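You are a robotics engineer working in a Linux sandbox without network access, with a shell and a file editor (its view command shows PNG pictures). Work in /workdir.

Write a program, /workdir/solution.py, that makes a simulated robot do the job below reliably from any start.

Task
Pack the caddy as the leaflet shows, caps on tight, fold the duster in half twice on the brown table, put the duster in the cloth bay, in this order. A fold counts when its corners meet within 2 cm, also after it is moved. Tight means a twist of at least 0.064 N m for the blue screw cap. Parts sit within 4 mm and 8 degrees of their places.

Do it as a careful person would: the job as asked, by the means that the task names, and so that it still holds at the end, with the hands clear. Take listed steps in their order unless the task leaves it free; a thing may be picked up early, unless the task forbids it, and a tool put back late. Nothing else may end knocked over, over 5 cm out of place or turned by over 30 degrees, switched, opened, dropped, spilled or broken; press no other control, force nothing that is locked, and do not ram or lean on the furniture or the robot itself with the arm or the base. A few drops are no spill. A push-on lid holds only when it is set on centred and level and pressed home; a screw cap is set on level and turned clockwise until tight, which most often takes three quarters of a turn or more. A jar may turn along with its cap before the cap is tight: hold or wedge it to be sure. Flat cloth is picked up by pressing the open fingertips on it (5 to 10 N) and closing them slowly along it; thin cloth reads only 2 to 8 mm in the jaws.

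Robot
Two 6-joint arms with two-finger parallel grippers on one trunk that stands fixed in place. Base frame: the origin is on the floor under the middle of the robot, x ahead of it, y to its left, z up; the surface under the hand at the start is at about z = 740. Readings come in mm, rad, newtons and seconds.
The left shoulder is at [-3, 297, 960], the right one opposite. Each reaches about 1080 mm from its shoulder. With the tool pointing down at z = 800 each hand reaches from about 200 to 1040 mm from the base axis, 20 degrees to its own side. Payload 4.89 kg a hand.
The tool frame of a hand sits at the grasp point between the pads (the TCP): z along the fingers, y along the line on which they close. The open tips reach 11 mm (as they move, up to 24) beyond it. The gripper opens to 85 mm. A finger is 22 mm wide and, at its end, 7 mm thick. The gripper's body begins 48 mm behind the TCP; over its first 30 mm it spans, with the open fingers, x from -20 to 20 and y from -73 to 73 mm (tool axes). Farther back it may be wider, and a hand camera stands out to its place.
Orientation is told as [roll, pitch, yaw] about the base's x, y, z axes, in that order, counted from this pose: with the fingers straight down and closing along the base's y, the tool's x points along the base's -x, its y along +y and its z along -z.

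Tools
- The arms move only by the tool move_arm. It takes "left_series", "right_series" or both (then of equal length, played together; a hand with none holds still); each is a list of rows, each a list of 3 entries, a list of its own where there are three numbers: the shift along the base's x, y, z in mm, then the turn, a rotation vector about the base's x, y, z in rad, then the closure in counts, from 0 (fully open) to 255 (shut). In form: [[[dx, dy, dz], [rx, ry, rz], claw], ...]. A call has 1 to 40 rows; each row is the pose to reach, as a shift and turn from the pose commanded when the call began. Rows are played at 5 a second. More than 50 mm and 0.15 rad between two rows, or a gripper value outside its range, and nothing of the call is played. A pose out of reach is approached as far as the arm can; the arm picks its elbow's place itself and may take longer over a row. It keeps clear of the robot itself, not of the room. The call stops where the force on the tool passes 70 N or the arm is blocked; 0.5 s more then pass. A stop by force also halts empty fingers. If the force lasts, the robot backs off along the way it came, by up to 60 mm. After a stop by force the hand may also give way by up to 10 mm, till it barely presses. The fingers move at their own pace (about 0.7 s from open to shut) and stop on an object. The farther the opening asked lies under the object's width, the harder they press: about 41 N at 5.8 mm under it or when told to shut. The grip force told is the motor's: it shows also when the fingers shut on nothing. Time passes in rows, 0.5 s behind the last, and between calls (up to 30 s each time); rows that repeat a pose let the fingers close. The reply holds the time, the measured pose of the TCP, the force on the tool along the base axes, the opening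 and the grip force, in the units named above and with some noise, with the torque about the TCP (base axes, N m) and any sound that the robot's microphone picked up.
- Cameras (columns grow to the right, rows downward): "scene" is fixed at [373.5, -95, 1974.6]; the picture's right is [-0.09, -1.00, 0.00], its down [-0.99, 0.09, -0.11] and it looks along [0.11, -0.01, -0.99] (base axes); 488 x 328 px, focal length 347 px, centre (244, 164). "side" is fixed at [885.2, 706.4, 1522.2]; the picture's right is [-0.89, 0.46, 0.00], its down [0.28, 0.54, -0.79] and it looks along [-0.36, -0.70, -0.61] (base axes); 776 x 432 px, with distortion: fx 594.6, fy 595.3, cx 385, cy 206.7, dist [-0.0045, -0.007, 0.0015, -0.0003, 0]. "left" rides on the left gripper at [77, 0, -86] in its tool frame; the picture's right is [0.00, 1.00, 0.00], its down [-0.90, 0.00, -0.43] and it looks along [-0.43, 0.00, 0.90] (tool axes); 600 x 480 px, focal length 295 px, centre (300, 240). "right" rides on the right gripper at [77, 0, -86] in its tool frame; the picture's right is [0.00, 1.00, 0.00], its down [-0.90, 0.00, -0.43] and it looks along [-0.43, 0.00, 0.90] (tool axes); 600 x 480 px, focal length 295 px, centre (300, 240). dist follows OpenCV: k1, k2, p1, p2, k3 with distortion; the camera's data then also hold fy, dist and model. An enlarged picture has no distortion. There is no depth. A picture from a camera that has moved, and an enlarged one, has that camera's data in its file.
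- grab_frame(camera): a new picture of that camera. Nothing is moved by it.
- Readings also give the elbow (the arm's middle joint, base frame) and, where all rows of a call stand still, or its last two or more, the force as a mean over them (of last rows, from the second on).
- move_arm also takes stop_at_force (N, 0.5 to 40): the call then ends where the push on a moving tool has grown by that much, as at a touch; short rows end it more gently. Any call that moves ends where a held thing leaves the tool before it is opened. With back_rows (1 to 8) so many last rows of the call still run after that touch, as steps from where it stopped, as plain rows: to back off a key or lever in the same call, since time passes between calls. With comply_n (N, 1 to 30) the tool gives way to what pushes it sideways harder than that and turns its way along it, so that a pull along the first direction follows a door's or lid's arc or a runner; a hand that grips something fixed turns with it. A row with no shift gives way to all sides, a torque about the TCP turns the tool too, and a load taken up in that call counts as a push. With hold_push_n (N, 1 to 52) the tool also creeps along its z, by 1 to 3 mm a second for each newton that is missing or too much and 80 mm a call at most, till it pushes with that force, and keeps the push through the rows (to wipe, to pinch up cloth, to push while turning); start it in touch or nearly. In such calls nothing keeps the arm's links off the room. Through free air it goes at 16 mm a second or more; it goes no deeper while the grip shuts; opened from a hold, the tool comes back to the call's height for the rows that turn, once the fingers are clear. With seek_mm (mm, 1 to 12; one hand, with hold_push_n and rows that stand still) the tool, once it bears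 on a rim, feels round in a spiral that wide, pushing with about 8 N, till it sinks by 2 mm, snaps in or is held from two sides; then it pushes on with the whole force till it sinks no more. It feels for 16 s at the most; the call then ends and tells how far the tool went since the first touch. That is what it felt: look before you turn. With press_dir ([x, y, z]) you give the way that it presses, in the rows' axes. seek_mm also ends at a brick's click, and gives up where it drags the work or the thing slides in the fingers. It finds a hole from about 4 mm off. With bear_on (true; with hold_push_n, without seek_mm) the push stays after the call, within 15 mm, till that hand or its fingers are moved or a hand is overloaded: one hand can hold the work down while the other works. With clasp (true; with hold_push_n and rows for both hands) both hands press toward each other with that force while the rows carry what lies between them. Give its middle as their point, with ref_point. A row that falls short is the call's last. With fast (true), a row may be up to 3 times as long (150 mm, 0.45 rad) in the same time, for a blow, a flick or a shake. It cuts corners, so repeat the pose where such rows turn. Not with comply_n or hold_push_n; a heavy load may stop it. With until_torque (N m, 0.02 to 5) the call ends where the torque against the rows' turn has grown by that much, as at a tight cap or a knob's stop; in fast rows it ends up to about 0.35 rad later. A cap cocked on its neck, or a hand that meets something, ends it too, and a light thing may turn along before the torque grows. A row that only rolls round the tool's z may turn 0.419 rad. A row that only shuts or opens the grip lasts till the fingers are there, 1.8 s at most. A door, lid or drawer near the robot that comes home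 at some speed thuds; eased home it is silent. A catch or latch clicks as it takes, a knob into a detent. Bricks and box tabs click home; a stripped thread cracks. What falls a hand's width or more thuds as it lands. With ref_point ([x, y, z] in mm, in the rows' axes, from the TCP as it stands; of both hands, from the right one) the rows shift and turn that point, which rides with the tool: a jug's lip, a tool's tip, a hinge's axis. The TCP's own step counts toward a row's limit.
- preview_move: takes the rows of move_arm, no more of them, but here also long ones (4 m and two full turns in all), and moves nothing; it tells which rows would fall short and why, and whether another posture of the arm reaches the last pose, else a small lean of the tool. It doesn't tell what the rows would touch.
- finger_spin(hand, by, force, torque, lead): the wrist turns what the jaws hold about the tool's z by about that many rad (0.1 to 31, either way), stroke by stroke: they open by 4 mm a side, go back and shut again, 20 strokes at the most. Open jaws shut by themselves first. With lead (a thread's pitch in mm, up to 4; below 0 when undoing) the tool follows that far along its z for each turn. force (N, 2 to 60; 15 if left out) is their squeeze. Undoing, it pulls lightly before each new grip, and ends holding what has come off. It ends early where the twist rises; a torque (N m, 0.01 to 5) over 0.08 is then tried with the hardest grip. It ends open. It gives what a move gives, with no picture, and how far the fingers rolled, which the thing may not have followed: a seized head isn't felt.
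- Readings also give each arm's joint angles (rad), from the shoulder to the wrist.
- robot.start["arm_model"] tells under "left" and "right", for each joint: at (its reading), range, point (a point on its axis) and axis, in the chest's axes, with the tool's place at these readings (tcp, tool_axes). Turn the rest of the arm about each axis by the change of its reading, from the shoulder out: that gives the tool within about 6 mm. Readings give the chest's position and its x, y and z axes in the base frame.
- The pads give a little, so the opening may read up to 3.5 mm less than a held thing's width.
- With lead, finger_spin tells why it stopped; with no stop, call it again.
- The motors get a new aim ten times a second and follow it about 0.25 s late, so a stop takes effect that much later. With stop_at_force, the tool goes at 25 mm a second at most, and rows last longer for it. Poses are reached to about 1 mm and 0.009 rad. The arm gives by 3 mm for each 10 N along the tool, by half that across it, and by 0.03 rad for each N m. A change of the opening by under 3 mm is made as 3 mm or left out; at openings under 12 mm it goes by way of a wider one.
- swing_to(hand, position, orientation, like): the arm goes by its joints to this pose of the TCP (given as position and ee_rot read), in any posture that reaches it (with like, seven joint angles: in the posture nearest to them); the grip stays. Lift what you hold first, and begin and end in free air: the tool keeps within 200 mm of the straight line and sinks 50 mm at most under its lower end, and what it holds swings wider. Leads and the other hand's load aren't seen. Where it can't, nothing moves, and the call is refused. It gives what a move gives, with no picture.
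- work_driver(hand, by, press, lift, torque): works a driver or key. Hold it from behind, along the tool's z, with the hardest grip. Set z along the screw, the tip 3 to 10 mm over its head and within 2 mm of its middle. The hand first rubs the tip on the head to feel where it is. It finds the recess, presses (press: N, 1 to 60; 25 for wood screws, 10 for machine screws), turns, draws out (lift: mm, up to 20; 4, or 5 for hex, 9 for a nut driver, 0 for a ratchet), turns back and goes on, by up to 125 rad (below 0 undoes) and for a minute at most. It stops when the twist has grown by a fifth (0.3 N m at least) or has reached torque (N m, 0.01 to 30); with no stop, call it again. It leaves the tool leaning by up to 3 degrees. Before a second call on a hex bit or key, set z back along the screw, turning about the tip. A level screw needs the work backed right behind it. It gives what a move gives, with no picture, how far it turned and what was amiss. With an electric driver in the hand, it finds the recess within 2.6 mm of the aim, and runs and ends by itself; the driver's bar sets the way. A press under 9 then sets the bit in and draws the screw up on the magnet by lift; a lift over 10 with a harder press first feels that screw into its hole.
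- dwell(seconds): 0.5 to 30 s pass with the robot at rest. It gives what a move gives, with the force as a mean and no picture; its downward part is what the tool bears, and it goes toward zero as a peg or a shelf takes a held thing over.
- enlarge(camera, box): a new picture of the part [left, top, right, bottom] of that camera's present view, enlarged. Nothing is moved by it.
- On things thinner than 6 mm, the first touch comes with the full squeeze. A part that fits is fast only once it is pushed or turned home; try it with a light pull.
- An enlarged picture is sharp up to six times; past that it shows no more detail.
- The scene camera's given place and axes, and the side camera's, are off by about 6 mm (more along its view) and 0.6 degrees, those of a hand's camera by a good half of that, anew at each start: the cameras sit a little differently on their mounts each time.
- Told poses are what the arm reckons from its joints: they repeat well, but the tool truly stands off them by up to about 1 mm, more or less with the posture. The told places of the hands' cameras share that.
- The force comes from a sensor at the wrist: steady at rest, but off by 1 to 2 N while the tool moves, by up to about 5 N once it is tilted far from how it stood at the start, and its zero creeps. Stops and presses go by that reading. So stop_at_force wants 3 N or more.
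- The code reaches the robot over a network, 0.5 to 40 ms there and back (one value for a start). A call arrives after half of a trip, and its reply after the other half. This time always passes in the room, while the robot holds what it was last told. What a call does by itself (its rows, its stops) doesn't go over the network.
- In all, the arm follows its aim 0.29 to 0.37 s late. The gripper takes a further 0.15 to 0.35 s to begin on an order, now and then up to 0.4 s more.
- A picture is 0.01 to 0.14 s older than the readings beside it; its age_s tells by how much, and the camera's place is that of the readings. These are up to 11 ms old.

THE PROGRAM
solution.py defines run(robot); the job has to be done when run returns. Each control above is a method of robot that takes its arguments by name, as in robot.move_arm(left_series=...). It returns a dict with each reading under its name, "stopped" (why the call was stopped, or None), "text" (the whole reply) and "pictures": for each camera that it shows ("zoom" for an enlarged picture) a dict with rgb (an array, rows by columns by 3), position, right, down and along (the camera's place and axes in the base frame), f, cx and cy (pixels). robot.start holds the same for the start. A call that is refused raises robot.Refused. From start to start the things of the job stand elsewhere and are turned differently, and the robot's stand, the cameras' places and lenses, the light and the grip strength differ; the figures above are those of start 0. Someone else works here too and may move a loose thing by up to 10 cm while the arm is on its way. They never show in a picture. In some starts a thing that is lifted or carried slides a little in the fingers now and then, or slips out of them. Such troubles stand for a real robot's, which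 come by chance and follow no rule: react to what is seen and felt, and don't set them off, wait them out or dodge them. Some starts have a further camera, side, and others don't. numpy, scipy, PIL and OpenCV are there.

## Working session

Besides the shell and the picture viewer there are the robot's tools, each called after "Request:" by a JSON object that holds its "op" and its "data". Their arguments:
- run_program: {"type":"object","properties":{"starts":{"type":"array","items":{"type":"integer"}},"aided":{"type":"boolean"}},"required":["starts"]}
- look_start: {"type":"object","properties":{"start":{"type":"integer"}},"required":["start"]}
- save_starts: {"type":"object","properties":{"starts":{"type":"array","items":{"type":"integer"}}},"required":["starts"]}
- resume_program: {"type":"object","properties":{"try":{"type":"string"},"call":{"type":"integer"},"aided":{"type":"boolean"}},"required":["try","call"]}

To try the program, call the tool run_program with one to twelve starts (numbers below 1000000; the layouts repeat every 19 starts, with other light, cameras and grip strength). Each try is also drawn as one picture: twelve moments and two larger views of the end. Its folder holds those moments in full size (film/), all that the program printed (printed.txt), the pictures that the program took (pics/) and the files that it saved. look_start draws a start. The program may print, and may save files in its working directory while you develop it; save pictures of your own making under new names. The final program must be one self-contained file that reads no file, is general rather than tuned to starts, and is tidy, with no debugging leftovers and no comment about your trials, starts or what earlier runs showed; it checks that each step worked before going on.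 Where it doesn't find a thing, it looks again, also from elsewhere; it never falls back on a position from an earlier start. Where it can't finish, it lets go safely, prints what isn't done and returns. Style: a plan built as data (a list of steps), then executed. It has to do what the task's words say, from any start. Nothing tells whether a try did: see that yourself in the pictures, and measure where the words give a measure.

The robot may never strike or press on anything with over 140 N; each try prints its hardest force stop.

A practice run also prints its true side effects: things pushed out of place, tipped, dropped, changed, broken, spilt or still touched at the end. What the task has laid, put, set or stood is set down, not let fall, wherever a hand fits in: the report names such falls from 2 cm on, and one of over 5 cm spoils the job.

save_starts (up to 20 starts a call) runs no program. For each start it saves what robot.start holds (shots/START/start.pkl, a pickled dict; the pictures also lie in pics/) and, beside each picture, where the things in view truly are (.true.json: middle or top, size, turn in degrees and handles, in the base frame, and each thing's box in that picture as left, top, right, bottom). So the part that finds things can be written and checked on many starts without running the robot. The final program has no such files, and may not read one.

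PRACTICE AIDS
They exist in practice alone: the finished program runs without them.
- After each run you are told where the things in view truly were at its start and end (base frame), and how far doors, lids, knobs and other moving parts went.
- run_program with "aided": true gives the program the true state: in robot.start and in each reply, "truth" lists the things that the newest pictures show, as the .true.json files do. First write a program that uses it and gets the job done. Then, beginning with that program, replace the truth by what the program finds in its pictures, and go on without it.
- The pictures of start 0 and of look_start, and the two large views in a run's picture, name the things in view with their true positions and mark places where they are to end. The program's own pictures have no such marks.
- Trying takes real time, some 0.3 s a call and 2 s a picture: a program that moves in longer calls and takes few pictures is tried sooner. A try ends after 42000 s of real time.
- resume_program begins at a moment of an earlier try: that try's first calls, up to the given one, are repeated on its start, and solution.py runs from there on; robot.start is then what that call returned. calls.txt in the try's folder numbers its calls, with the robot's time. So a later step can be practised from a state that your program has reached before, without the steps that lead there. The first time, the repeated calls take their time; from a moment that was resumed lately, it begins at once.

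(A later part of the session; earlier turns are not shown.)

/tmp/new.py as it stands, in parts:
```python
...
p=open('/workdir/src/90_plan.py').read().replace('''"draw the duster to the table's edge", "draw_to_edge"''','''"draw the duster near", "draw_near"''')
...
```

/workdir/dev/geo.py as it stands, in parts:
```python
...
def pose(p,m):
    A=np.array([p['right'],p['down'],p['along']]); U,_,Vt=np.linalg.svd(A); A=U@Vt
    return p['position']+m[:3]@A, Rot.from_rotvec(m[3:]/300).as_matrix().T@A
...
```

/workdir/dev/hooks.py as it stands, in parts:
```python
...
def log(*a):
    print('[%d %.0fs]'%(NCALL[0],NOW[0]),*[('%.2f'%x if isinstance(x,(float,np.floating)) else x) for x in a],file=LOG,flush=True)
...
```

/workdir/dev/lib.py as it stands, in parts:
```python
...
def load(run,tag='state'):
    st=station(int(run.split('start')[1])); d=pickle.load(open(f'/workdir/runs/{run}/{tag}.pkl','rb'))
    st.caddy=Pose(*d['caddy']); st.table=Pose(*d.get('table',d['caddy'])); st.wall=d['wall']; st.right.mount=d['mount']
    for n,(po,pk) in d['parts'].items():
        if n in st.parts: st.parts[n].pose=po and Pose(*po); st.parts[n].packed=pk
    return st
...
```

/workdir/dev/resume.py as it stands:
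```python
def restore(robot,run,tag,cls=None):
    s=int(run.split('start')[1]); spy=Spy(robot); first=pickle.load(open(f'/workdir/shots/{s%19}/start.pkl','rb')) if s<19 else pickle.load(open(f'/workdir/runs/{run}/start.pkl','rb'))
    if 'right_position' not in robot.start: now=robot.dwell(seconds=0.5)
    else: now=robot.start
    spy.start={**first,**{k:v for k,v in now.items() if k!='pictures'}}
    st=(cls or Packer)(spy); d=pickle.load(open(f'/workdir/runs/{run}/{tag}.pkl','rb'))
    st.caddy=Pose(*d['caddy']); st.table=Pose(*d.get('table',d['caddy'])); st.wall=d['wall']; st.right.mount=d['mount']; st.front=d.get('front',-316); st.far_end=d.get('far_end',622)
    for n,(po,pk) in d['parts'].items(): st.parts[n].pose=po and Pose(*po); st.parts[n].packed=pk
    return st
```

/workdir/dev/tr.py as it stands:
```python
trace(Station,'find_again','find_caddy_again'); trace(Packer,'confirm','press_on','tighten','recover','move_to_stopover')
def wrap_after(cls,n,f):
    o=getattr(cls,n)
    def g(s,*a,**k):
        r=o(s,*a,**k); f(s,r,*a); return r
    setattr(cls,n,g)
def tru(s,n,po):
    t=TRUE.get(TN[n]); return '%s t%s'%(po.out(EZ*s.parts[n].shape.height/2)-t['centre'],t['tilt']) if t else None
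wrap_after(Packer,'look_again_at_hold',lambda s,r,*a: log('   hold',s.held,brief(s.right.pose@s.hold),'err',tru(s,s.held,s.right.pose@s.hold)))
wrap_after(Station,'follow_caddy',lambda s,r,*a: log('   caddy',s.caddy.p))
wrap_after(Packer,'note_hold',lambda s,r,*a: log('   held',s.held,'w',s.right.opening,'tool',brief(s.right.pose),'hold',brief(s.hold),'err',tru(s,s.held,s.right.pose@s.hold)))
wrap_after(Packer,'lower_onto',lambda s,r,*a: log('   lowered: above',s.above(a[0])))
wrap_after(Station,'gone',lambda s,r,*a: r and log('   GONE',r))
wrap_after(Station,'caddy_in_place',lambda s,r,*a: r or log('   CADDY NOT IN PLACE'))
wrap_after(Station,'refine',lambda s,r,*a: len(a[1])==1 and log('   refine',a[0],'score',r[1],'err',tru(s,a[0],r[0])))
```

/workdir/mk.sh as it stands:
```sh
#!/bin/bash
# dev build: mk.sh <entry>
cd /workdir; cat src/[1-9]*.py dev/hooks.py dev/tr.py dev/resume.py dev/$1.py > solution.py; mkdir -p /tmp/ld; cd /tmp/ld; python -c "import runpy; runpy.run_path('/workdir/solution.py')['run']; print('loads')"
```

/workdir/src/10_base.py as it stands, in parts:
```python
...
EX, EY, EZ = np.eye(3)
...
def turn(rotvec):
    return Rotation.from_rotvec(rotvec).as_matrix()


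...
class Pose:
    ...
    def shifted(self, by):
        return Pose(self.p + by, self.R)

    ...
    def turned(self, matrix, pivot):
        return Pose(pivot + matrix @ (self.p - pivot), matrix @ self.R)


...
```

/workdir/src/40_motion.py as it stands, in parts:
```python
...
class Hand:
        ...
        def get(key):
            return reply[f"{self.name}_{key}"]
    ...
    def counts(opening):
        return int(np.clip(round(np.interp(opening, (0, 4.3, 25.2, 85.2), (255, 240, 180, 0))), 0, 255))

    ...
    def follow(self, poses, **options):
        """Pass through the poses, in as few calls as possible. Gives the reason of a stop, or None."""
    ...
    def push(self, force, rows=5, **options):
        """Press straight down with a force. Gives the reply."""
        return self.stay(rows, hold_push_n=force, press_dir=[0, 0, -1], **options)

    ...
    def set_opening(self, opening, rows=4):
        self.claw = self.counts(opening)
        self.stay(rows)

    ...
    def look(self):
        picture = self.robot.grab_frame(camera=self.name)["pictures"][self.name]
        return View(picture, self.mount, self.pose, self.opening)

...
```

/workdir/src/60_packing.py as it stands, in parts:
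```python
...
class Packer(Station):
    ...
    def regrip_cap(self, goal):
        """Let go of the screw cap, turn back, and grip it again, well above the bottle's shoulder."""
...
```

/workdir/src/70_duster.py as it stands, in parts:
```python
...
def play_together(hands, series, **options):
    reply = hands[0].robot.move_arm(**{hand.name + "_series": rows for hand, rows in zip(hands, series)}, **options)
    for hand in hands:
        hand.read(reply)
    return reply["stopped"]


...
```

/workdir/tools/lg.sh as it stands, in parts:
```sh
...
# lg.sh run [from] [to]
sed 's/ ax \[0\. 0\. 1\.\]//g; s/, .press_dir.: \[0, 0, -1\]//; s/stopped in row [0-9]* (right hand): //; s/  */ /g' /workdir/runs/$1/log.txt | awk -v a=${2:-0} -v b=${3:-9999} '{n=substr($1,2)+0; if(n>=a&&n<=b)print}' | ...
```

```bash
cd /workdir && for r in runs/049_start2[0-4] runs/049_start3[568] runs/049_start2[679]; do echo == $r; sed -n '/=== screw the blue/,/=== stand the black/p' $r/log.txt | grep "hold_push_n': 1[0-9]\|hold_push_n': 2\|tighten\|lowered" | sed "s/, .press_dir.: \[0, 0, -1\]//; s/stopped in row [0-9]* (right hand): //; s/the torque grew by the amount asked; the commanded pose is now the measured on[e]*/TQ/; s/  */ /g; s/move_arm//; s/'hold_push_n'/p/; s/'until_torque'/u/" | cut -c1-120 | head -12; done
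```

```text
== runs/049_start20
[146 308s] lowered: above 4.64
[147 312s]  {p: 18, u: 0.096} -> [ 590.7 -427.4 848.9] F [-3.3 0.6 17.6] Tz 0.03 w 25.00
[154 334s]  {p: 18, u: 0.096} -> [ 592.6 -427.4 846.8] F [-3.8 1.5 18.4] Tz 0.02 w 23.80
[155 338s]  {p: 18, u: 0.096} -> [ 593. -427.9 845.5] F [ 2.4 2.1 14.8] Tz 0.02 w 23.80
[162 359s]  {p: 18, u: 0.096} -> [ 591.5 -427.6 848.2] F [ 0.1 -3.4 15.6] Tz 0.03 w 23.80
[163 363s]  {p: 18, u: 0.096} -> [ 592.2 -427.6 847.1] F [-1.4 -2.5 15.9] Tz 0.03 w 23.80
[170 380s]  {p: 18, u: 0.096} -> TQ [ 591.9 -427.6 847.8] F [ 1.3 -0.9 0.8] Tz 0.00 w 24.20
[175 388s]  {p: 15} -> [ 592. -427.7 850.9] F [-0.8 2.3 13.8] Tz 0.00 w 25.00
[176 390s]  {p: 15} -> [ 592.2 -427.6 850.5] F [ 1.2 0. 13.1] Tz 0.12 w 25.00
[177 391s]  {p: 19} -> [ 592.4 -427.8 849.5] F [-0.3 0.5 18.1] Tz 0.01 w 25.00
[178 393s]  {p: 19} -> [ 592.4 -427.9 847.2] F [ 0.6 0.3 15.7] Tz 0.07 w 25.00
[179 394s]  {p: 22} -> [ 592.4 -427.9 845. ] F [-0.6 0.1 18.3] Tz -0.02 w 25.00
== runs/049_start21
[147 306s] lowered: above 4.30
[148 311s]  {p: 18, u: 0.096} -> [ 540.5 -427. 848.5] F [-3.3 -1. 16.9] Tz 0.01 w 24.80
[155 332s]  {p: 18, u: 0.096} -> [ 541.5 -427.5 844.8] F [-4.2 0.9 17.2] Tz 0.01 w 24.10
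[156 336s]  {p: 18, u: 0.096} -> [ 541.5 -427.4 843.4] F [-1.6 1.6 16.7] Tz 0.02 w 23.80
[163 358s]  {p: 18, u: 0.096} -> [ 541.9 -427.6 847.8] F [-2.3 -2.2 17.3] Tz 0.01 w 23.80
[164 362s]  {p: 18, u: 0.096} -> [ 541.7 -426.8 846.9] F [-2.8 -1.9 19. ] Tz 0.04 w 23.80
[171 380s]  {p: 18, u: 0.096} -> TQ [ 541.9 -426.1 848.1] F [ 0. -0.2 0.7] Tz 0.00 w 24.10
[176 387s]  {p: 15} -> [ 541.8 -426.7 850.6] F [-1. 1.1 14.3] Tz 0.03 w 24.80
[177 389s]  {p: 15} -> [ 542.2 -426.9 850.4] F [-0.1 0.7 14. ] Tz 0.14 w 24.80
[177 389s] tighten -> True 
== runs/049_start22
[139 298s] lowered: above 4.22
[140 301s]  {p: 18, u: 0.096} -> [ 691.6 -478. 851.3] F [ 0.3 1.8 18.4] Tz 0.02 w 23.70
[147 322s]  {p: 18, u: 0.096} -> [ 692.5 -477.5 851.1] F [-1.7 3. 17. ] Tz 0.02 w 24.40
[148 327s]  {p: 18, u: 0.096} -> [ 692.1 -477.8 850.1] F [-2.1 1.7 16.7] Tz 0.02 w 24.10
[155 348s]  {p: 18, u: 0.096} -> [ 693.1 -478.2 850.2] F [-2.8 3.4 17. ] Tz 0.01 w 24.40
[156 352s]  {p: 18, u: 0.096} -> [ 691.4 -478.3 849.4] F [ 2.2 0. 16.4] Tz 0.01 w 24.40
[163 371s]  {p: 18, u: 0.096} -> TQ [ 692.4 -478.7 851.7] F [0.4 0. 0.8] Tz -0.01 w 24.80
[168 380s]  {p: 15} -> [ 692.5 -477.7 852.1] F [-3. 0.5 15.3] Tz 0.01 w 24.80
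[169 381s]  {p: 15} -> [ 692.6 -477.6 852.2] F [-3.2 1.4 13.3] Tz 0.12 w 24.80
[169 381s] tighten -> True 
== runs/049_start23
[144 297s] lowered: above 4.08
[145 302s]  {p: 18, u: 0.096} -> [ 690.8 -428. 849. ] F [ 2.5 -0.3 19. ] Tz 0.03 w 24.00
[152 322s]  {p: 18, u: 0.096} -> [ 690.4 -428.8 848.8] F [ 0.1 -2.6 18.4] Tz 0.03 w 24.00
[153 326s]  {p: 18, u: 0.096} -> [ 689.3 -428.5 847.4] F [-1.8 -2.2 16.1] Tz 0.02 w 23.50
[160 347s]  {p: 18, u: 0.096} -> [ 690.7 -428.9 847.3] F [ 1.5 0.5 17.9] Tz 0.02 w 23.50
[161 351s]  {p: 18, u: 0.096} -> TQ [ 688.6 -428.1 845.3] F [ 0.3 0.1 -0.3] Tz -0.01 w 24.00
[167 367s]  {p: 15} -> [ 689.8 -428.1 849.4] F [ 0.3 -0.1 12.8] Tz 0.07 w 24.50
[168 368s]  {p: 15} -> [ 690.1 -428.7 847.5] F [ 1.3 0.9 13.6] Tz 0.10 w 24.50
[168 368s] tighten -> True 
== runs/049_start24
[165 405s] lowered: above 4.27
[166 410s]  {p: 18, u: 0.096} -> [ 590.9 -477.7 850.1] F [-1.4 2.1 16.2] Tz -0.02 w 24.90
[173 431s]  {p: 18, u: 0.096} -> [ 591.9 -478.1 848.6] F [ 0. 3.1 17.4] Tz -0.02 w 24.00
[174 435s]  {p: 18, u: 0.096} -> [ 590.7 -479. 847.6] F [ 2.2 0.6 18. ] Tz -0.02 w 24.00
[181 458s]  {p: 18, u: 0.096} -> [ 591.8 -479.2 849.5] F [-2.8 -3.4 18.2] Tz -0.02 w 24.00
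[182 462s]  {p: 18, u: 0.096} -> [ 590.9 -478.4 848.1] F [ 0. -1.5 18.2] Tz 0.00 w 24.00
[189 479s]  {p: 18, u: 0.096} -> TQ [ 591.6 -478.5 850.1] F [ 0.4 -1. 0.5] Tz -0.05 w 24.40
[194 487s]  {p: 15} -> [ 591.8 -478.8 850.8] F [-1.3 0.9 15.4] Tz -0.04 w 24.90
[195 489s]  {p: 15} -> [ 592.2 -478.8 850.4] F [-0.5 0.7 13.2] Tz 0.00 w 24.90
[196 490s]  {p: 19} -> [ 592. -478.6 850.1] F [-0.7 -0.4 19.9] Tz -0.05 w 24.90
[197 492s]  {p: 19} -> [ 592. -478.7 848.3] F [ 0.2 -0.7 17.3] Tz -0.03 w 24.40
[198 493s]  {p: 22} -> [ 591.9 -478.9 846.9] F [ 0. -0.4 19.4] Tz -0.12 w 24.40
== runs/049_start35
[146 315s] lowered: above 4.49
[147 320s]  {p: 18, u: 0.096} -> [ 539.7 -476.9 849.4] F [-2.2 -0.1 17.5] Tz 0.01 w 24.90
[154 342s]  {p: 18, u: 0.096} -> [ 540.6 -475.8 848.9] F [-4.1 -0.1 17.7] Tz 0.02 w 24.90
[155 347s]  {p: 18, u: 0.096} -> [ 542.2 -476.3 848. ] F [-1.6 5.4 16.8] Tz 0.03 w 24.90
[162 368s]  {p: 18, u: 0.096} -> [ 542.1 -478.2 848.9] F [-1.7 -4. 19.4] Tz 0.04 w 24.40
[163 372s]  {p: 18, u: 0.096} -> [ 540.1 -476.6 847.2] F [ 0.7 0. 17.1] Tz 0.06 w 24.10
[170 390s]  {p: 18, u: 0.096} -> TQ [ 541. -476.2 850.5] F [ 0.7 -0.3 1.1] Tz 0.02 w 24.10
[175 398s]  {p: 15} -> [ 541.6 -477.2 850.5] F [-0.2 2.3 14.6] Tz 0.00 w 24.90
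[176 399s]  {p: 15} -> [ 541.7 -477.9 850.2] F [-1.9 -1.8 14.8] Tz 0.10 w 24.90
[177 401s]  {p: 19} -> [ 541.8 -477.8 850.2] F [-2.5 -1.2 18.5] Tz 0.03 w 24.90
[178 402s]  {p: 19} -> [ 541.6 -477.8 850.1] F [ 0. -0.3 19.8] Tz 0.24 w 24.90
[178 402s] tighten -> True 
== runs/049_start36
[139 291s] lowered: above 3.57
[140 296s]  {p: 18, u: 0.096} -> [ 640.9 -528.3 850.7] F [-2.4 -1. 17.3] Tz 0.03 w 24.00
[147 317s]  {p: 18, u: 0.096} -> [ 641. -528.2 846.8] F [ 0. 1.1 17.8] Tz 0.04 w 23.50
[148 321s]  {p: 18, u: 0.096} -> [ 641. -527.8 845.6] F [ 0.7 -1.4 17.1] Tz 0.03 w 23.50
[155 342s]  {p: 18, u: 0.096} -> [ 643.1 -528.4 848.1] F [-2.5 -0.4 18.3] Tz 0.03 w 23.50
[156 346s]  {p: 18, u: 0.096} -> TQ [ 639.8 -528.7 847.1] F [0.2 0.6 1.2] Tz 0.00 w 23.50
[162 362s]  {p: 15} -> [ 642. -527.7 849.6] F [-2.2 0.7 11.4] Tz 0.06 w 24.00
[163 364s]  {p: 15} -> [ 642.2 -528.2 848.3] F [-1.7 1.2 15.1] Tz 0.08 w 24.00
[164 366s]  {p: 19} -> [ 642.6 -527.8 845.6] F [-2.8 -0.2 18.3] Tz 0.05 w 24.00
[165 367s]  {p: 19} -> [ 642.7 -528.2 842.2] F [-1.4 -1. 14.2] Tz 0.13 w 24.00
[165 367s] tighten -> False 
[166 368s]  {p: 18, u: 0.096} -> TQ [ 642.5 -528.7 841.5] F [-0.1 0.2 1.2] Tz 0.00 w 24.00
== runs/049_start38
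[139 296s] lowered: above 4.14
[140 301s]  {p: 18, u: 0.096} -> [ 640.9 -427.4 850.9] F [-1.7 -4.3 15.8] Tz 0.02 w 24.00
[147 323s]  {p: 18, u: 0.096} -> [ 641.4 -426.3 848.7] F [-2.7 -1.4 15.4] Tz 0.00 w 24.40
[148 327s]  {p: 18, u: 0.096} -> [ 641.8 -426.6 847.1] F [-1.4 1.3 17.7] Tz 0.02 w 24.00
[155 350s]  {p: 18, u: 0.096} -> [ 640.8 -427.5 850. ] F [-1. 0.9 17.6] Tz 0.01 w 24.40
[156 354s]  {p: 18, u: 0.096} -> TQ [ 640.6 -426.9 848.5] F [ 0. -1. 1.] Tz 0.01 w 24.00
[162 369s]  {p: 15} -> [ 640.7 -426.6 849.8] F [-1.6 0.9 15.2] Tz 0.03 w 24.40
[163 371s]  {p: 15} -> [ 641.2 -426.6 849.7] F [-1.2 0.6 15.3] Tz 0.10 w 24.40
[164 372s]  {p: 19} -> [ 641.2 -426.6 849.7] F [-2.1 0.7 17.1] Tz 0.04 w 24.40
[165 374s]  {p: 19} -> [ 642. -427.2 849.4] F [ 1. 1.5 19.2] Tz 0.18 w 24.40
[165 374s] tighten -> True 
== runs/049_start26
[139 298s] lowered: above 4.25
[140 303s]  {p: 18, u: 0.096} -> [ 540.3 -428.5 850.2] F [-1.3 -1.9 19.4] Tz 0.06 w 23.90
[147 325s]  {p: 18, u: 0.096} -> [ 541.4 -429.2 850.1] F [-0.7 0. 17.5] Tz 0.02 w 24.50
[148 330s]  {p: 18, u: 0.096} -> [ 539.2 -428.1 848. ] F [-1.5 0. 17.5] Tz 0.04 w 23.90
[155 352s]  {p: 18, u: 0.096} -> [ 540.5 -426.7 849.5] F [-3. 1.3 17.7] Tz 0.02 w 24.50
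[156 356s]  {p: 18, u: 0.096} -> [ 542.3 -427.6 848.4] F [ 2.2 2.9 15.9] Tz 0.05 w 24.50
[163 373s]  {p: 18, u: 0.096} -> TQ [ 540.9 -427.1 851.6] F [0. 0.9 1.5] Tz -0.01 w 24.80
[168 381s]  {p: 15} -> [ 540.9 -427.9 850.9] F [ 0.2 1.8 14.1] Tz 0.02 w 24.50
[169 383s]  {p: 15} -> [ 540.5 -427.6 850.3] F [ 0.9 1.2 13.9] Tz 0.04 w 23.90
[170 384s]  {p: 19} -> [ 540.6 -427.7 850.1] F [ 0.2 0.9 18.9] Tz 0.01 w 23.90
[171 386s]  {p: 19} -> [ 541.5 -428. 849.5] F [ 0.3 0.7 16.8] Tz 0.06 w 23.90
[172 387s]  {p: 22} -> [ 541.2 -427.8 849.4] F [-0.5 1.2 21.8] Tz 0.02 w 23.90
== runs/049_start27
[195 424s] lowered: above 4.25
[196 430s]  {p: 18, u: 0.096} -> [ 692.7 -477.9 852.1] F [-1.4 1.4 17.5] Tz 0.01 w 24.80
[203 453s]  {p: 18, u: 0.096} -> [ 691.5 -478.6 850.4] F [-3.4 -0.8 17.9] Tz 0.01 w 24.80
[204 457s]  {p: 18, u: 0.096} -> [ 691.5 -478.4 849.7] F [ 0.2 -2.6 18.2] Tz 0.02 w 24.80
[211 480s]  {p: 18, u: 0.096} -> [ 691.5 -477.3 850.1] F [-2.5 1.5 16.3] Tz 0.01 w 24.00
[212 484s]  {p: 18, u: 0.096} -> [ 692.8 -478.8 848.9] F [ 3.1 1.1 18. ] Tz 0.01 w 24.00
[219 502s]  {p: 18, u: 0.096} -> TQ [ 691.5 -478.6 851.3] F [ 0.4 -0.7 3.2] Tz -0.02 w 24.00
[225 512s]  {p: 15} -> [ 691.5 -478.4 852.3] F [-3. -0.4 14.9] Tz 0.00 w 24.80
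[226 514s]  {p: 15} -> [ 691.8 -478.3 852.3] F [ 1.6 0.3 14.6] Tz 0.05 w 24.80
[227 515s]  {p: 19} -> [ 691.8 -478.4 852.2] F [-0.5 0.7 19.2] Tz 0.03 w 24.80
[228 517s]  {p: 19} -> [ 692.1 -478.8 852.2] F [ 1.2 -0.4 19.8] Tz 0.18 w 24.80
[228 517s] tighten -> True 
== runs/049_start29
[145 316s] lowered: above 4.32
[146 321s]  {p: 18, u: 0.096} -> [ 540.7 -527.3 850.4] F [-0.1 0.8 17.9] Tz 0.02 w 23.70
[153 342s]  {p: 18, u: 0.096} -> [ 541.5 -528.1 848.1] F [-0.5 2.8 19.1] Tz 0.02 w 23.70
[154 346s]  {p: 18, u: 0.096} -> [ 540.3 -527.4 847.2] F [ 0.9 0.6 15.9] Tz 0.02 w 23.70
[161 368s]  {p: 18, u: 0.096} -> [ 540.7 -526.9 847.9] F [-1.7 0.4 18.1] Tz 0.01 w 23.70
[162 372s]  {p: 18, u: 0.096} -> [ 540.9 -527.1 847.1] F [-0.6 -0.3 15.6] Tz 0.08 w 23.70
[169 390s]  {p: 18, u: 0.096} -> TQ [ 540.5 -528. 850.1] F [-0.2 0.6 0.2] Tz 0.00 w 24.40
[174 397s]  {p: 15} -> [ 540.8 -527.6 849.8] F [-2.4 0.6 13.4] Tz -0.03 w 24.40
[175 399s]  {p: 15} -> [ 541. -527.9 848.4] F [-0.7 0.6 12.3] Tz 0.10 w 23.90
[175 399s] tighten -> True 
```

```bash
cd /workdir && ls runs/049_start31 | grep -v "fit_\|state_\|duster_"; python - <<'E'
import json,glob
f=glob.glob('/workdir/shots/0/pics/*scene*.true.json')[0]
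d=json.load(open(f))
for t in (d if isinstance(d,list) else d.get('things',d)):
    print({k:v for k,v in t.items() if k not in('box',)})
E
cat runs/049_start31/printed.txt | tail -30
```

```text
calls.txt
film
film.png
log.txt
pics
printed.txt
solution.py
start.pkl
state.pkl
views.pkl
{'name': 'dropper bottle', 'centre': [524.0, -175.0, 785.0], 'size': [38.0, 38.0, 90.0], 'yaw': 159.0, 'tilt': 0, 'foot_top_z': [740.0, 830.0]}
{'name': 'red spray can', 'centre': [521.0, -246.0, 793.0], 'size': [45.0, 45.0, 106.0], 'yaw': -53.0, 'tilt': 0, 'foot_top_z': [740.0, 846.0]}
{'name': 'dust blower', 'centre': [550.0, -386.0, 796.0], 'size': [54.0, 54.0, 112.0], 'yaw': -77.0, 'tilt': 0, 'foot_top_z': [740.0, 852.0]}
{'name': 'polish jar', 'centre': [549.0, -483.0, 764.0], 'size': [51.0, 51.0, 48.0], 'yaw': -93.0, 'tilt': 0, 'foot_top_z': [740.0, 788.0]}
{'name': 'swab tube', 'centre': [526.0, -563.0, 778.0], 'size': [32.0, 32.0, 77.0], 'yaw': -131.0, 'tilt': 0, 'foot_top_z': [740.0, 817.0]}
{'name': 'soft dusting brush', 'centre': [442.0, -434.0, 759.0], 'size': [21.0, 21.0, 140.0], 'yaw': -2.0, 'tilt': 90, 'foot_top_z': [748.0, 770.0]}
{'name': 'stiff flux brush', 'centre': [478.0, -435.0, 759.0], 'size': [16.0, 16.0, 140.0], 'yaw': -2.0, 'tilt': 90, 'foot_top_z': [750.0, 768.0]}
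{'name': 'blue screw cap', 'centre': [465.0, -153.0, 750.0], 'size': [25.0, 24.0, 21.0], 'yaw': -114.0, 'tilt': 0, 'foot_top_z': [740.0, 761.0]}
{'name': 'red snap cap', 'centre': [433.0, -266.0, 755.0], 'size': [44.0, 44.0, 31.0], 'yaw': -157.0, 'tilt': 0, 'foot_top_z': [740.0, 771.0]}
{'name': 'green push cap', 'centre': [587.0, -145.0, 748.0], 'size': [34.0, 34.0, 16.0], 'yaw': 104.0, 'tilt': 0, 'foot_top_z': [740.0, 756.0]}
{'name': 'duster', 'centre': [630.0, 72.0, 741.0], 'corners': [[809.0, -63.0, 741.0], [760.0, 256.0, 741.0], [440.0, 213.0, 742.0], [489.0, -107.0, 741.0]], 'top_z': 743.0, 'own_corners': [[440.0, 213.0, 742.0], [489.0, -107.0, 741.0], [809.0, -63.0, 741.0], [760.0, 256.0, 741.0]], 'lies_open': 1.0}
{'name': 'brown table', 'top': [744.0, -170.0, 740.0], 'size': [870.0, 690.0], 'yaw': -90.0}
{'name': 'cloth bay', 'top': [709.0, -283.0, 746.0], 'size': [198.0, 202.0], 'yaw': -90.0}
{'name': 'brush rest', 'centre': [461.0, -420.0, 749.0], 'size': [100.0, 60.0, 18.0], 'yaw': -92.0, 'tilt': 0, 'foot_top_z': [740.0, 758.0]}
{'name': 'teal caddy', 'centre': [709.0, -360.0, 766.0], 'size': [360.0, 210.0, 52.0], 'yaw': -90.0, 'tilt': 0, 'foot_top_z': [740.0, 792.0]}
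{'name': 'label', 'centre': [652.0, 375.0, 815.0], 'size': [60.0, 80.0, 0.0], 'yaw': -90.0, 'tilt': 0, 'foot_top_z': [815.0, 816.0]}
FAILED press the red cap on the spray can the red cap slipped out of the jaws
FAILED press the red cap on the spray can the hand cannot get at the red cap
FAILED press the red cap on the spray can the hand cannot get at the red cap
FAILED press the red cap on the spray can the hand cannot get at the red cap
FAILED screw the blue cap on the dropper bottle the blue cap is not home and tight
FAILED screw the blue cap on the dropper bottle the blue cap is not home and tight
```

```bash
cd /workdir && sed -n 165,180p runs/049_start31/calls.txt | cut -c1-200; ls runs/049_start31/*.pkl; ls runs/049_start27/*.pkl; ls runs/049_start31 | tr '\n' ' ' | cut -c1-1500
```

```text
165 355.9 s move_arm
166 356.8 s move_arm
167 362.3 s move_arm
168 366.5 s move_arm
169 368.8 s move_arm
170 375.3 s move_arm
171 377.3 s move_arm
172 379.2 s move_arm
173 380.5 s move_arm
174 386.1 s move_arm
175 387.6 s move_arm
176 389.7 s move_arm
177 391.2 s move_arm
178 393.0 s move_arm
179 394.5 s move_arm
180 396.2 s move_arm
runs/049_start31/duster_024.pkl
runs/049_start31/duster_038.pkl
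runs/049_start31/duster_052.pkl
runs/049_start31/duster_066.pkl
runs/049_start31/duster_080.pkl
runs/049_start31/duster_094.pkl
runs/049_start31/duster_117.pkl
runs/049_start31/duster_377.pkl
runs/049_start31/duster_406.pkl
runs/049_start31/duster_435.pkl
runs/049_start31/duster_438.pkl
runs/049_start31/duster_464.pkl
runs/049_start31/duster_476.pkl
runs/049_start31/duster_498.pkl
runs/049_start31/duster_507.pkl
runs/049_start31/duster_522.pkl
runs/049_start31/duster_524.pkl
runs/049_start31/start.pkl
runs/049_start31/state.pkl
runs/049_start31/state_024.pkl
runs/049_start31/state_038.pkl
runs/049_start31/state_052.pkl
runs/049_start31/state_066.pkl
runs/049_start31/state_080.pkl
runs/049_start31/state_094.pkl
runs/049_start31/state_117.pkl
runs/049_start31/state_377.pkl
runs/049_start31/state_406.pkl
runs/049_start31/state_435.pkl
runs/049_start31/state_438.pkl
runs/049_start31/state_464.pkl
runs/049_start31/state_476.pkl
runs/049_start31/state_498.pkl
runs/049_start31/state_507.pkl
runs/049_start31/state_522.pkl
runs/049_start31/state_524.pkl
runs/049_start31/views.pkl
runs/049_start27/duster_024.pkl
runs/049_start27/duster_038.pkl
runs/049_start27/duster_052.pkl
runs/049_start27/duster_067.pkl
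runs/049_start27/duster_081.pkl
runs/049_start27/duster_095.pkl
runs/049_start27/duster_118.pkl
runs/049_start27/duster_236.pkl
runs/049_start27/duster_266.pkl
runs/049_start27/duster_293.pkl
runs/049_start27/duster_296.pkl
runs/049_start27/duster_321.pkl
runs/049_start27/duster_331.pkl
runs/049_start27/duster_353.pkl
runs/049_start27/duster_362.pkl
runs/049_start27/duster_377.pkl
runs/049_start27/duster_379.pkl
runs/049_start27/start.pkl
runs/049_start27/state.pkl
runs/049_start27/state_024.pkl
runs/049_start27/state_038.pkl
runs/049_start27/state_052.pkl
runs/049_start27/state_067.pkl
runs/049_start27/state_081.pkl
runs/049_start27/state_095.pkl
runs/049_start27/state_118.pkl
runs/049_start27/state_236.pkl
runs/049_start27/state_266.pkl
runs/049_start27/state_293.pkl
runs/049_start27/state_296.pkl
runs/049_start27/state_321.pkl
runs/049_start27/state_331.pkl
runs/049_start27/state_353.pkl
runs/049_start27/state_362.pkl
runs/049_start27/state_377.pkl
runs/049_start27/state_379.pkl
runs/049_start27/views.pkl
calls.txt duster_024.pkl duster_038.pkl duster_052.pkl duster_066.pkl duster_080.pkl duster_094.pkl duster_117.pkl duster_377.pkl duster_406.pkl duster_435.pkl duster_438.pkl duster_464.pkl duster_476.pkl duster_498.pkl duster_507.pkl duster_522.pkl duster_524.pkl film film.png fit_003_c.jpg fit_006_c.jpg fit_008_c.jpg fit_010_c.jpg fit_012_c.jpg fit_014_c.jpg fit_027_77.jpg fit_033_77.jpg fit_033_c.jpg fit_038_77.jpg fit_041_48.jpg fit_047_48.jpg fit_047_c.jpg fit_052_48.jpg fit_055_112.jpg fit_066_112.jpg fit_069_106.jpg fit_075_106.jpg fit_075_c.jpg fit_080_106.jpg fit_083_89.jpg fit_089_89.jpg fit_089_c.jpg fit_094_89.jpg fit_097_16.jpg fit_103_16.jpg fit_103_77.jpg fit_103_c.jpg fit_117_16.jpg fit_120_31.jpg fit_154_21.jpg fit_160_21.jpg fit_160_89.jpg fit_160_c.jpg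 fit_241_21.jpg fit_247_21.jpg fit_247_89.jpg fit_247_c.jpg fit_329_21.jpg fit_335_21.jpg fit_335_89.jpg fit_335_c.jpg fit_377_21.jpg fit_381_140.jpg fit_387_140.jpg fit_394_140.jpg fit_406_140.jpg fit_409_140.jpg fit_415_140.jpg fit_422_140.jpg fit_435_140.jpg log.txt pics printed.txt solution.py start.pkl state.pkl state_024.pkl state_038.pkl state_052.pkl state_066.pkl state_080.pkl state_094.pkl state_117.pkl state_377.pkl state_406.pkl state_435.pkl state_438.pkl state_464.pkl state_476.pkl state_498.pkl state_507.pkl state_522.pkl state_524.pkl views.pkl 
```

```bash
cd /workdir && cat > dev/s1.py <<'E'
def yaws(st,tag):
    st.right.look(); h=st.right; c,b=TRUE['blue screw cap'],TRUE['dropper bottle']
    log('Y',tag,'cap',c['yaw'],'bottle',b['yaw'],'rel',(c['yaw']-b['yaw'])%360,'capz',c['centre'][2],'tilt',c['tilt'],b['tilt'],'toolz',h.pose.p[2],'F',h.force,'Tz %.3f'%h.torque[2],'grip',h.reply['right_grip_force'],'w',h.opening)
def run(robot):
    st=restore(robot,'049_start31','state_117',Folder); h=st.right
    try:
        st.held='blue cap'; st.held_opening=24.7; h.claw=h.counts(24.5-8); st.parts['blue cap'].pose=None; st.parts['red cap'].pose=None
        goal=Pose(np.array([689.6,-577.0,819.3]))
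        yaws(st,'start'); slack=h.torque[2]
        for k in range(6):
            stroke=st.stroke(goal.p,-1); h.push(8,4)
            stopped=h.follow(stroke,hold_push_n=8,until_torque=0.06); yaws(st,'stroke %d'%len(stroke))
            st.regrip_cap(goal); yaws(st,'regrip')
            if stopped: break
        for f in (5,8,11,14):
            h.push(f,5)
            for k in range(4):
                h.follow([h.pose.turned(turn(-EZ*0.02*i),goal.p) for i in range(1,6)],hold_push_n=f); yaws(st,'f%d'%f)
            st.regrip_cap(goal); yaws(st,'regrip')
        h.push(11,5)
        for k in range(6):
            h.follow([h.pose.turned(turn(EZ*0.01*i),goal.p) for i in range(1,6)],hold_push_n=11); yaws(st,'undo')
    except Exception as e: log('CRASH',traceback.format_exc())
import traceback
E
./mk.sh s1
```

```text
loads
```

Request:
{"op": "resume_program", "data": {"try": "049_start31", "call": 162, "aided": true}}

```text
start 31: the program ran to its end; ended at 520 s after 114 calls; force stops 0; side effects: kit bottle cap is still touched; picture: runs/050_start31/film.png
truly, at the start (base frame, mm): dropper bottle middle [580.0, -298.0, 785.0], turned -116.0 degrees; red spray can middle [547.0, -405.0, 793.0], turned -128.0 degrees; dust blower middle [590.0, -515.0, 796.0], turned -100.0 degrees; polish jar middle [600.0, -629.0, 764.0], turned 131.0 degrees; swab tube middle [560.0, -739.0, 778.0], turned 141.0 degrees; soft dusting brush middle [481.0, -615.0, 759.0], turned 6.0 degrees; stiff flux brush middle [517.0, -611.0, 759.0], turned 6.0 degrees; blue screw cap middle [519.0, -305.0, 750.0], turned -83.0 degrees; red snap cap middle [492.0, -727.0, 755.0], turned -5.0 degrees; green push cap middle [498.0, -472.0, 748.0], turned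 -100.0 degrees; duster middle [683.0, -79.0, 741.0], its own corners [[513.0, 85.0, 742.0], [521.0, -238.0, 741.0], [844.0, -237.0, 741.0], [837.0, 86.0, 741.0]], 100% lying open; brown table top [794.0, -320.0, 740.0], turned -90.0 degrees; cloth bay top [759.0, -433.0, 746.0], turned -90.0 degrees; brush rest middle [498.0, -598.0, 749.0], turned -84.0 degrees; label middle [702.0, 225.0, 815.0], turned -90.0 degrees; wire reel middle [554.0, 245.0, 750.0], turned -90.0 degrees
truly, at the end (base frame, mm): dropper bottle middle [691.0, -579.0, 791.0], turned -168.0 degrees; red spray can middle [691.0, -650.0, 799.0], turned -128.0 degrees; dust blower middle [758.0, -578.0, 802.0], turned -100.0 degrees; polish jar middle [759.0, -649.0, 770.0], turned 121.0 degrees; swab tube middle [827.0, -650.0, 784.0], turned 143.0 degrees; soft dusting brush middle [481.0, -615.0, 759.0], turned 6.0 degrees; stiff flux brush middle [517.0, -611.0, 759.0], turned 6.0 degrees; blue screw cap middle [691.0, -579.0, 831.0], turned -118.0 degrees; red snap cap middle [594.0, -700.0, 762.0], turned -60.0 degrees; green push cap middle [827.0, -650.0, 820.0], turned -105.0 degrees; duster middle [683.0, -79.0, 741.0], its own corners [[513.0, 85.0, 742.0], [521.0, -238.0, 741.0], [844.0, -237.0, 741.0], [837.0, 86.0, 741.0]], 100% lying open; brown table top [794.0, -320.0, 740.0], turned -90.0 degrees; cloth bay top [759.0, -433.0, 746.0], turned -90.0 degrees; teal caddy middle [759.0, -510.0, 766.0], turned -90.0 degrees; brush rest middle [498.0, -598.0, 749.0], turned -84.0 degrees; cleaning kit leaflet middle [982.0, -462.0, 873.0], turned -88.0 degrees
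truly, parts that move: mailer front wall turns from 90 (shut) to 0 (open) degrees: 0 at the start, 0 to 0 on the way, 0 at the end; mailer right front ear turns from 90 (shut) to 0 (open) degrees: -0 at the start, -0 to -0 on the way, -0 at the end
```

```bash
cd /workdir && grep "\] Y\|CRASH\|Error" runs/050_start31/log.txt | sed 's/  */ /g' | cut -c1-170
```

```text
[1 348s] Y start cap -66.00 bottle -114.00 rel 48.00 capz 836.00 tilt 1 1 toolz 849.80 F [-0.1 -0.3 1. ] Tz 0.000 grip 19.90 w 23.50
[4 354s] Y stroke 20 cap 157.00 bottle -115.00 rel 272.00 capz 835.00 tilt 0 0 toolz 848.60 F [-1.9 -0.3 7.5] Tz 0.020 grip 20.00 w 23.50
[11 371s] Y regrip cap 156.00 bottle -115.00 rel 271.00 capz 835.00 tilt 0 0 toolz 850.40 F [-0.7 0.1 -0.3] Tz -0.030 grip 20.00 w 24.50
[15 386s] Y stroke 41 cap -132.00 bottle -122.00 rel 350.00 capz 833.00 tilt 0 1 toolz 847.20 F [ 0.6 -2.1 6.3] Tz -0.010 grip 18.60 w 23.50
[22 402s] Y regrip cap -132.00 bottle -121.00 rel 349.00 capz 833.00 tilt 1 1 toolz 849.60 F [ 0.4 0.6 -0.6] Tz 0.000 grip 19.30 w 24.50
[26 415s] Y stroke 41 cap -60.00 bottle -128.00 rel 68.00 capz 831.00 tilt 1 1 toolz 846.60 F [ 0. -2.7 7.5] Tz 0.050 grip 19.00 w 24.00
[33 431s] Y regrip cap -60.00 bottle -128.00 rel 68.00 capz 831.00 tilt 0 0 toolz 849.70 F [-0.4 0.6 -0.4] Tz -0.030 grip 19.80 w 24.50
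[36 434s] Y stroke 41 cap -62.00 bottle -126.00 rel 64.00 capz 831.00 tilt 0 0 toolz 849.40 F [-0.7 1.1 0.1] Tz -0.030 grip 19.50 w 24.50
[41 440s] Y regrip cap -62.00 bottle -126.00 rel 64.00 capz 831.00 tilt 0 0 toolz 850.20 F [-0.8 -0.1 -0.7] Tz -0.010 grip 19.90 w 24.00
[44 443s] Y f5 cap -68.00 bottle -131.00 rel 63.00 capz 831.00 tilt 0 0 toolz 850.20 F [ 0.4 -0.4 3.6] Tz 0.010 grip 19.20 w 24.00
[46 445s] Y f5 cap -73.00 bottle -136.00 rel 63.00 capz 831.00 tilt 0 0 toolz 850.10 F [-1.9 0.3 5.8] Tz 0.020 grip 19.40 w 24.00
[48 447s] Y f5 cap -79.00 bottle -141.00 rel 62.00 capz 831.00 tilt 0 0 toolz 850.20 F [0.7 0.8 4.4] Tz 0.010 grip 19.90 w 24.00
[50 449s] Y f5 cap -85.00 bottle -146.00 rel 61.00 capz 831.00 tilt 0 0 toolz 850.10 F [-1.3 -1.1 5.9] Tz 0.020 grip 19.10 w 24.00
[56 457s] Y regrip cap -85.00 bottle -146.00 rel 61.00 capz 831.00 tilt 0 0 toolz 850.30 F [-0.7 0.6 -0.2] Tz 0.000 grip 21.70 w 24.70
[59 460s] Y f8 cap -91.00 bottle -150.00 rel 59.00 capz 831.00 tilt 0 0 toolz 850.00 F [-0.6 0.4 9.6] Tz 0.030 grip 21.80 w 24.70
[61 462s] Y f8 cap -96.00 bottle -154.00 rel 58.00 capz 831.00 tilt 0 0 toolz 849.90 F [0.1 1.5 9.6] Tz 0.040 grip 22.20 w 24.70
[63 464s] Y f8 cap -102.00 bottle -157.00 rel 55.00 capz 831.00 tilt 0 0 toolz 849.80 F [0.9 0.3 7.4] Tz 0.030 grip 21.90 w 24.70
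[65 466s] Y f8 cap -106.00 bottle -160.00 rel 54.00 capz 831.00 tilt 0 0 toolz 849.60 F [-1.9 0.8 8.7] Tz 0.060 grip 22.30 w 24.70
[71 474s] Y regrip cap -107.00 bottle -160.00 rel 53.00 capz 831.00 tilt 0 0 toolz 849.70 F [-0.7 0.3 -0.9] Tz -0.020 grip 22.40 w 24.70
[74 477s] Y f11 cap -106.00 bottle -160.00 rel 54.00 capz 831.00 tilt 0 0 toolz 846.00 F [0.1 1. 9.1] Tz -0.030 grip 21.00 w 24.50
[76 479s] Y f11 cap -107.00 bottle -161.00 rel 54.00 capz 831.00 tilt 0 0 toolz 845.10 F [-0.7 2. 8.9] Tz 0.080 grip 20.00 w 24.00
[78 481s] Y f11 cap -112.00 bottle -163.00 rel 51.00 capz 831.00 tilt 0 0 toolz 844.80 F [-0.4 2.9 9.3] Tz 0.080 grip 19.50 w 24.00
[80 483s] Y f11 cap -117.00 bottle -165.00 rel 48.00 capz 831.00 tilt 1 1 toolz 844.70 F [-0.9 1.5 9.7] Tz 0.080 grip 20.50 w 23.50
[86 491s] Y regrip cap -117.00 bottle -165.00 rel 48.00 capz 831.00 tilt 0 0 toolz 850.60 F [-0.1 0.5 -0.8] Tz -0.010 grip 22.10 w 24.70
[89 494s] Y f14 cap -119.00 bottle -166.00 rel 47.00 capz 830.00 tilt 0 0 toolz 844.30 F [-1.5 0.2 10.5] Tz 0.050 grip 21.70 w 24.70
[91 496s] Y f14 cap -119.00 bottle -167.00 rel 48.00 capz 830.00 tilt 0 0 toolz 841.60 F [ 0.1 0. 11.3] Tz 0.000 grip 21.60 w 24.70
[93 498s] Y f14 cap -119.00 bottle -167.00 rel 48.00 capz 830.00 tilt 0 0 toolz 839.70 F [ 0.3 0.1 12.6] Tz 0.000 grip 19.90 w 24.00
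[95 500s] Y f14 cap -122.00 bottle -170.00 rel 48.00 capz 830.00 tilt 1 1 toolz 839.30 F [ 1.1 -0.1 13.2] Tz 0.100 grip 19.00 w 24.00
[101 508s] Y regrip cap -122.00 bottle -170.00 rel 48.00 capz 831.00 tilt 0 0 toolz 850.00 F [-0.4 0.1 -0.6] Tz 0.000 grip 22.00 w 24.70
[104 511s] Y undo cap -122.00 bottle -170.00 rel 48.00 capz 831.00 tilt 0 0 toolz 847.80 F [-0.7 1.8 9.1] Tz -0.030 grip 22.00 w 24.70
[106 513s] Y undo cap -122.00 bottle -170.00 rel 48.00 capz 831.00 tilt 0 0 toolz 846.90 F [-1.3 -1.7 8.7] Tz -0.010 grip 21.90 w 24.50
[108 515s] Y undo cap -122.00 bottle -170.00 rel 48.00 capz 831.00 tilt 0 0 toolz 845.80 F [-1.4 -0.9 9.4] Tz 0.050 grip 20.30 w 24.50
[110 517s] Y undo cap -122.00 bottle -170.00 rel 48.00 capz 831.00 tilt 0 0 toolz 845.00 F [-3.4 1.9 11.7] Tz -0.040 grip 20.60 w 24.00
[112 518s] Y undo cap -121.00 bottle -169.00 rel 48.00 capz 831.00 tilt 0 0 toolz 844.80 F [-1.8 -1. 12.2] Tz -0.110 grip 19.90 w 24.00
[114 520s] Y undo cap -118.00 bottle -168.00 rel 50.00 capz 831.00 tilt 0 0 toolz 844.80 F [-3. -1.6 11.9] Tz -0.110 grip 19.80 w 23.50
```

```bash
cd /workdir && cat > dev/s1.py <<'E'
import traceback
def yaws(st,tag):
    st.right.look(); h=st.right; c,b=TRUE['blue screw cap'],TRUE['dropper bottle']
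    log('Y',tag,'cap',c['yaw'],'bottle',b['yaw'],'rel',(c['yaw']-b['yaw'])%360,'capz',c['centre'][2],'tilt',c['tilt'],b['tilt'],'tool',h.pose.p,'F',h.force,'Tz %.3f'%h.torque[2],'grip',h.reply['right_grip_force'],'w',h.opening,'caddy',TRUE['teal caddy']['centre'][:2])
def run(robot):
    st=restore(robot,'049_start31','state_117',Folder); h=st.right
    try:
        st.held='blue cap'; st.held_opening=24.7; h.claw=h.counts(24.5-8); st.parts['blue cap'].pose=None; st.parts['red cap'].pose=None
        goal=Pose(np.array([689.6,-577.0,819.3]))
        yaws(st,'start')
        for w in (12,6,0):
            h.set_opening(w,5); yaws(st,'told %d'%w)
        st.left.set_opening(0,8); log('Y left shut',st.left.reply['left_grip_force'])
        st.parts['blue cap'].squeeze=24.5
        for k in range(6):
            stroke=st.stroke(goal.p,-1); h.push(8,4)
            stopped=h.follow(stroke,hold_push_n=8,until_torque=0.06); yaws(st,'stroke %d'%len(stroke))
            st.regrip_cap(goal); yaws(st,'regrip')
            if stopped: break
        for side in (3,5,7):
            h.push(6,5); d=h.pose.R[:,0]*side
            h.follow([h.pose.shifted(d*i/4) for i in range(1,5)],hold_push_n=6); yaws(st,'wedged %d'%side)
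            for k in range(3):
                h.follow([h.pose.turned(turn(-EZ*0.02*i),h.pose.p) for i in range(1,6)],hold_push_n=6); yaws(st,'s%d'%side)
            h.follow([h.pose.shifted(-d*i/4) for i in range(1,5)],hold_push_n=6)
            st.regrip_cap(goal); yaws(st,'regrip')
    except Exception as e: log('CRASH',traceback.format_exc())
E
./mk.sh s1
```

```text
loads
```

Request:
{"op": "resume_program", "data": {"try": "049_start31", "call": 162, "aided": true}}

```text
start 31: the program ran to its end; ended at 501 s after 96 calls; force stops 0; side effects: kit bottle cap is still touched; picture: runs/051_start31/film.png
truly, at the start (base frame, mm): dropper bottle middle [580.0, -298.0, 785.0], turned -116.0 degrees; red spray can middle [547.0, -405.0, 793.0], turned -128.0 degrees; dust blower middle [590.0, -515.0, 796.0], turned -100.0 degrees; polish jar middle [600.0, -629.0, 764.0], turned 131.0 degrees; swab tube middle [560.0, -739.0, 778.0], turned 141.0 degrees; soft dusting brush middle [481.0, -615.0, 759.0], turned 6.0 degrees; stiff flux brush middle [517.0, -611.0, 759.0], turned 6.0 degrees; blue screw cap middle [519.0, -305.0, 750.0], turned -83.0 degrees; red snap cap middle [492.0, -727.0, 755.0], turned -5.0 degrees; green push cap middle [498.0, -472.0, 748.0], turned -100.0 degrees; duster middle [683.0, -79.0, 741.0], its own corners [[513.0, 85.0, 742.0], [521.0, -238.0, 741.0], [844.0, -237.0, 741.0], [837.0, 86.0, 741.0]], 100% lying open; brown table top [794.0, -320.0, 740.0], turned -90.0 degrees; cloth bay top [759.0, -433.0, 746.0], turned -90.0 degrees; brush rest middle [498.0, -598.0, 749.0], turned -84.0 degrees; label middle [702.0, 225.0, 815.0], turned -90.0 degrees; wire reel middle [554.0, 245.0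, 750.0], turned -90.0 degrees
truly, at the end (base frame, mm): dropper bottle middle [691.0, -578.0, 791.0], turned -150.0 degrees; red spray can middle [691.0, -650.0, 799.0], turned -128.0 degrees; dust blower middle [758.0, -578.0, 802.0], turned -100.0 degrees; polish jar middle [759.0, -650.0, 770.0], turned 121.0 degrees; swab tube middle [827.0, -650.0, 784.0], turned 143.0 degrees; soft dusting brush middle [481.0, -615.0, 759.0], turned 6.0 degrees; stiff flux brush middle [517.0, -611.0, 759.0], turned 6.0 degrees; blue screw cap middle [690.0, -578.0, 831.0], turned -102.0 degrees; red snap cap middle [594.0, -700.0, 762.0], turned -60.0 degrees; green push cap middle [827.0, -650.0, 820.0], turned -105.0 degrees; duster middle [683.0, -79.0, 741.0], its own corners [[513.0, 85.0, 742.0], [521.0, -238.0, 741.0], [844.0, -237.0, 741.0], [837.0, 86.0, 741.0]], 100% lying open; brown table top [794.0, -320.0, 740.0], turned -90.0 degrees; cloth bay top [759.0, -433.0, 746.0], turned -90.0 degrees; teal caddy middle [759.0, -510.0, 766.0], turned -90.0 degrees; brush rest middle [498.0, -598.0, 749.0], turned -84.0 degrees; cleaning kit leaflet middle [982.0, -462.0, 873.0], turned -88.0 degrees
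```

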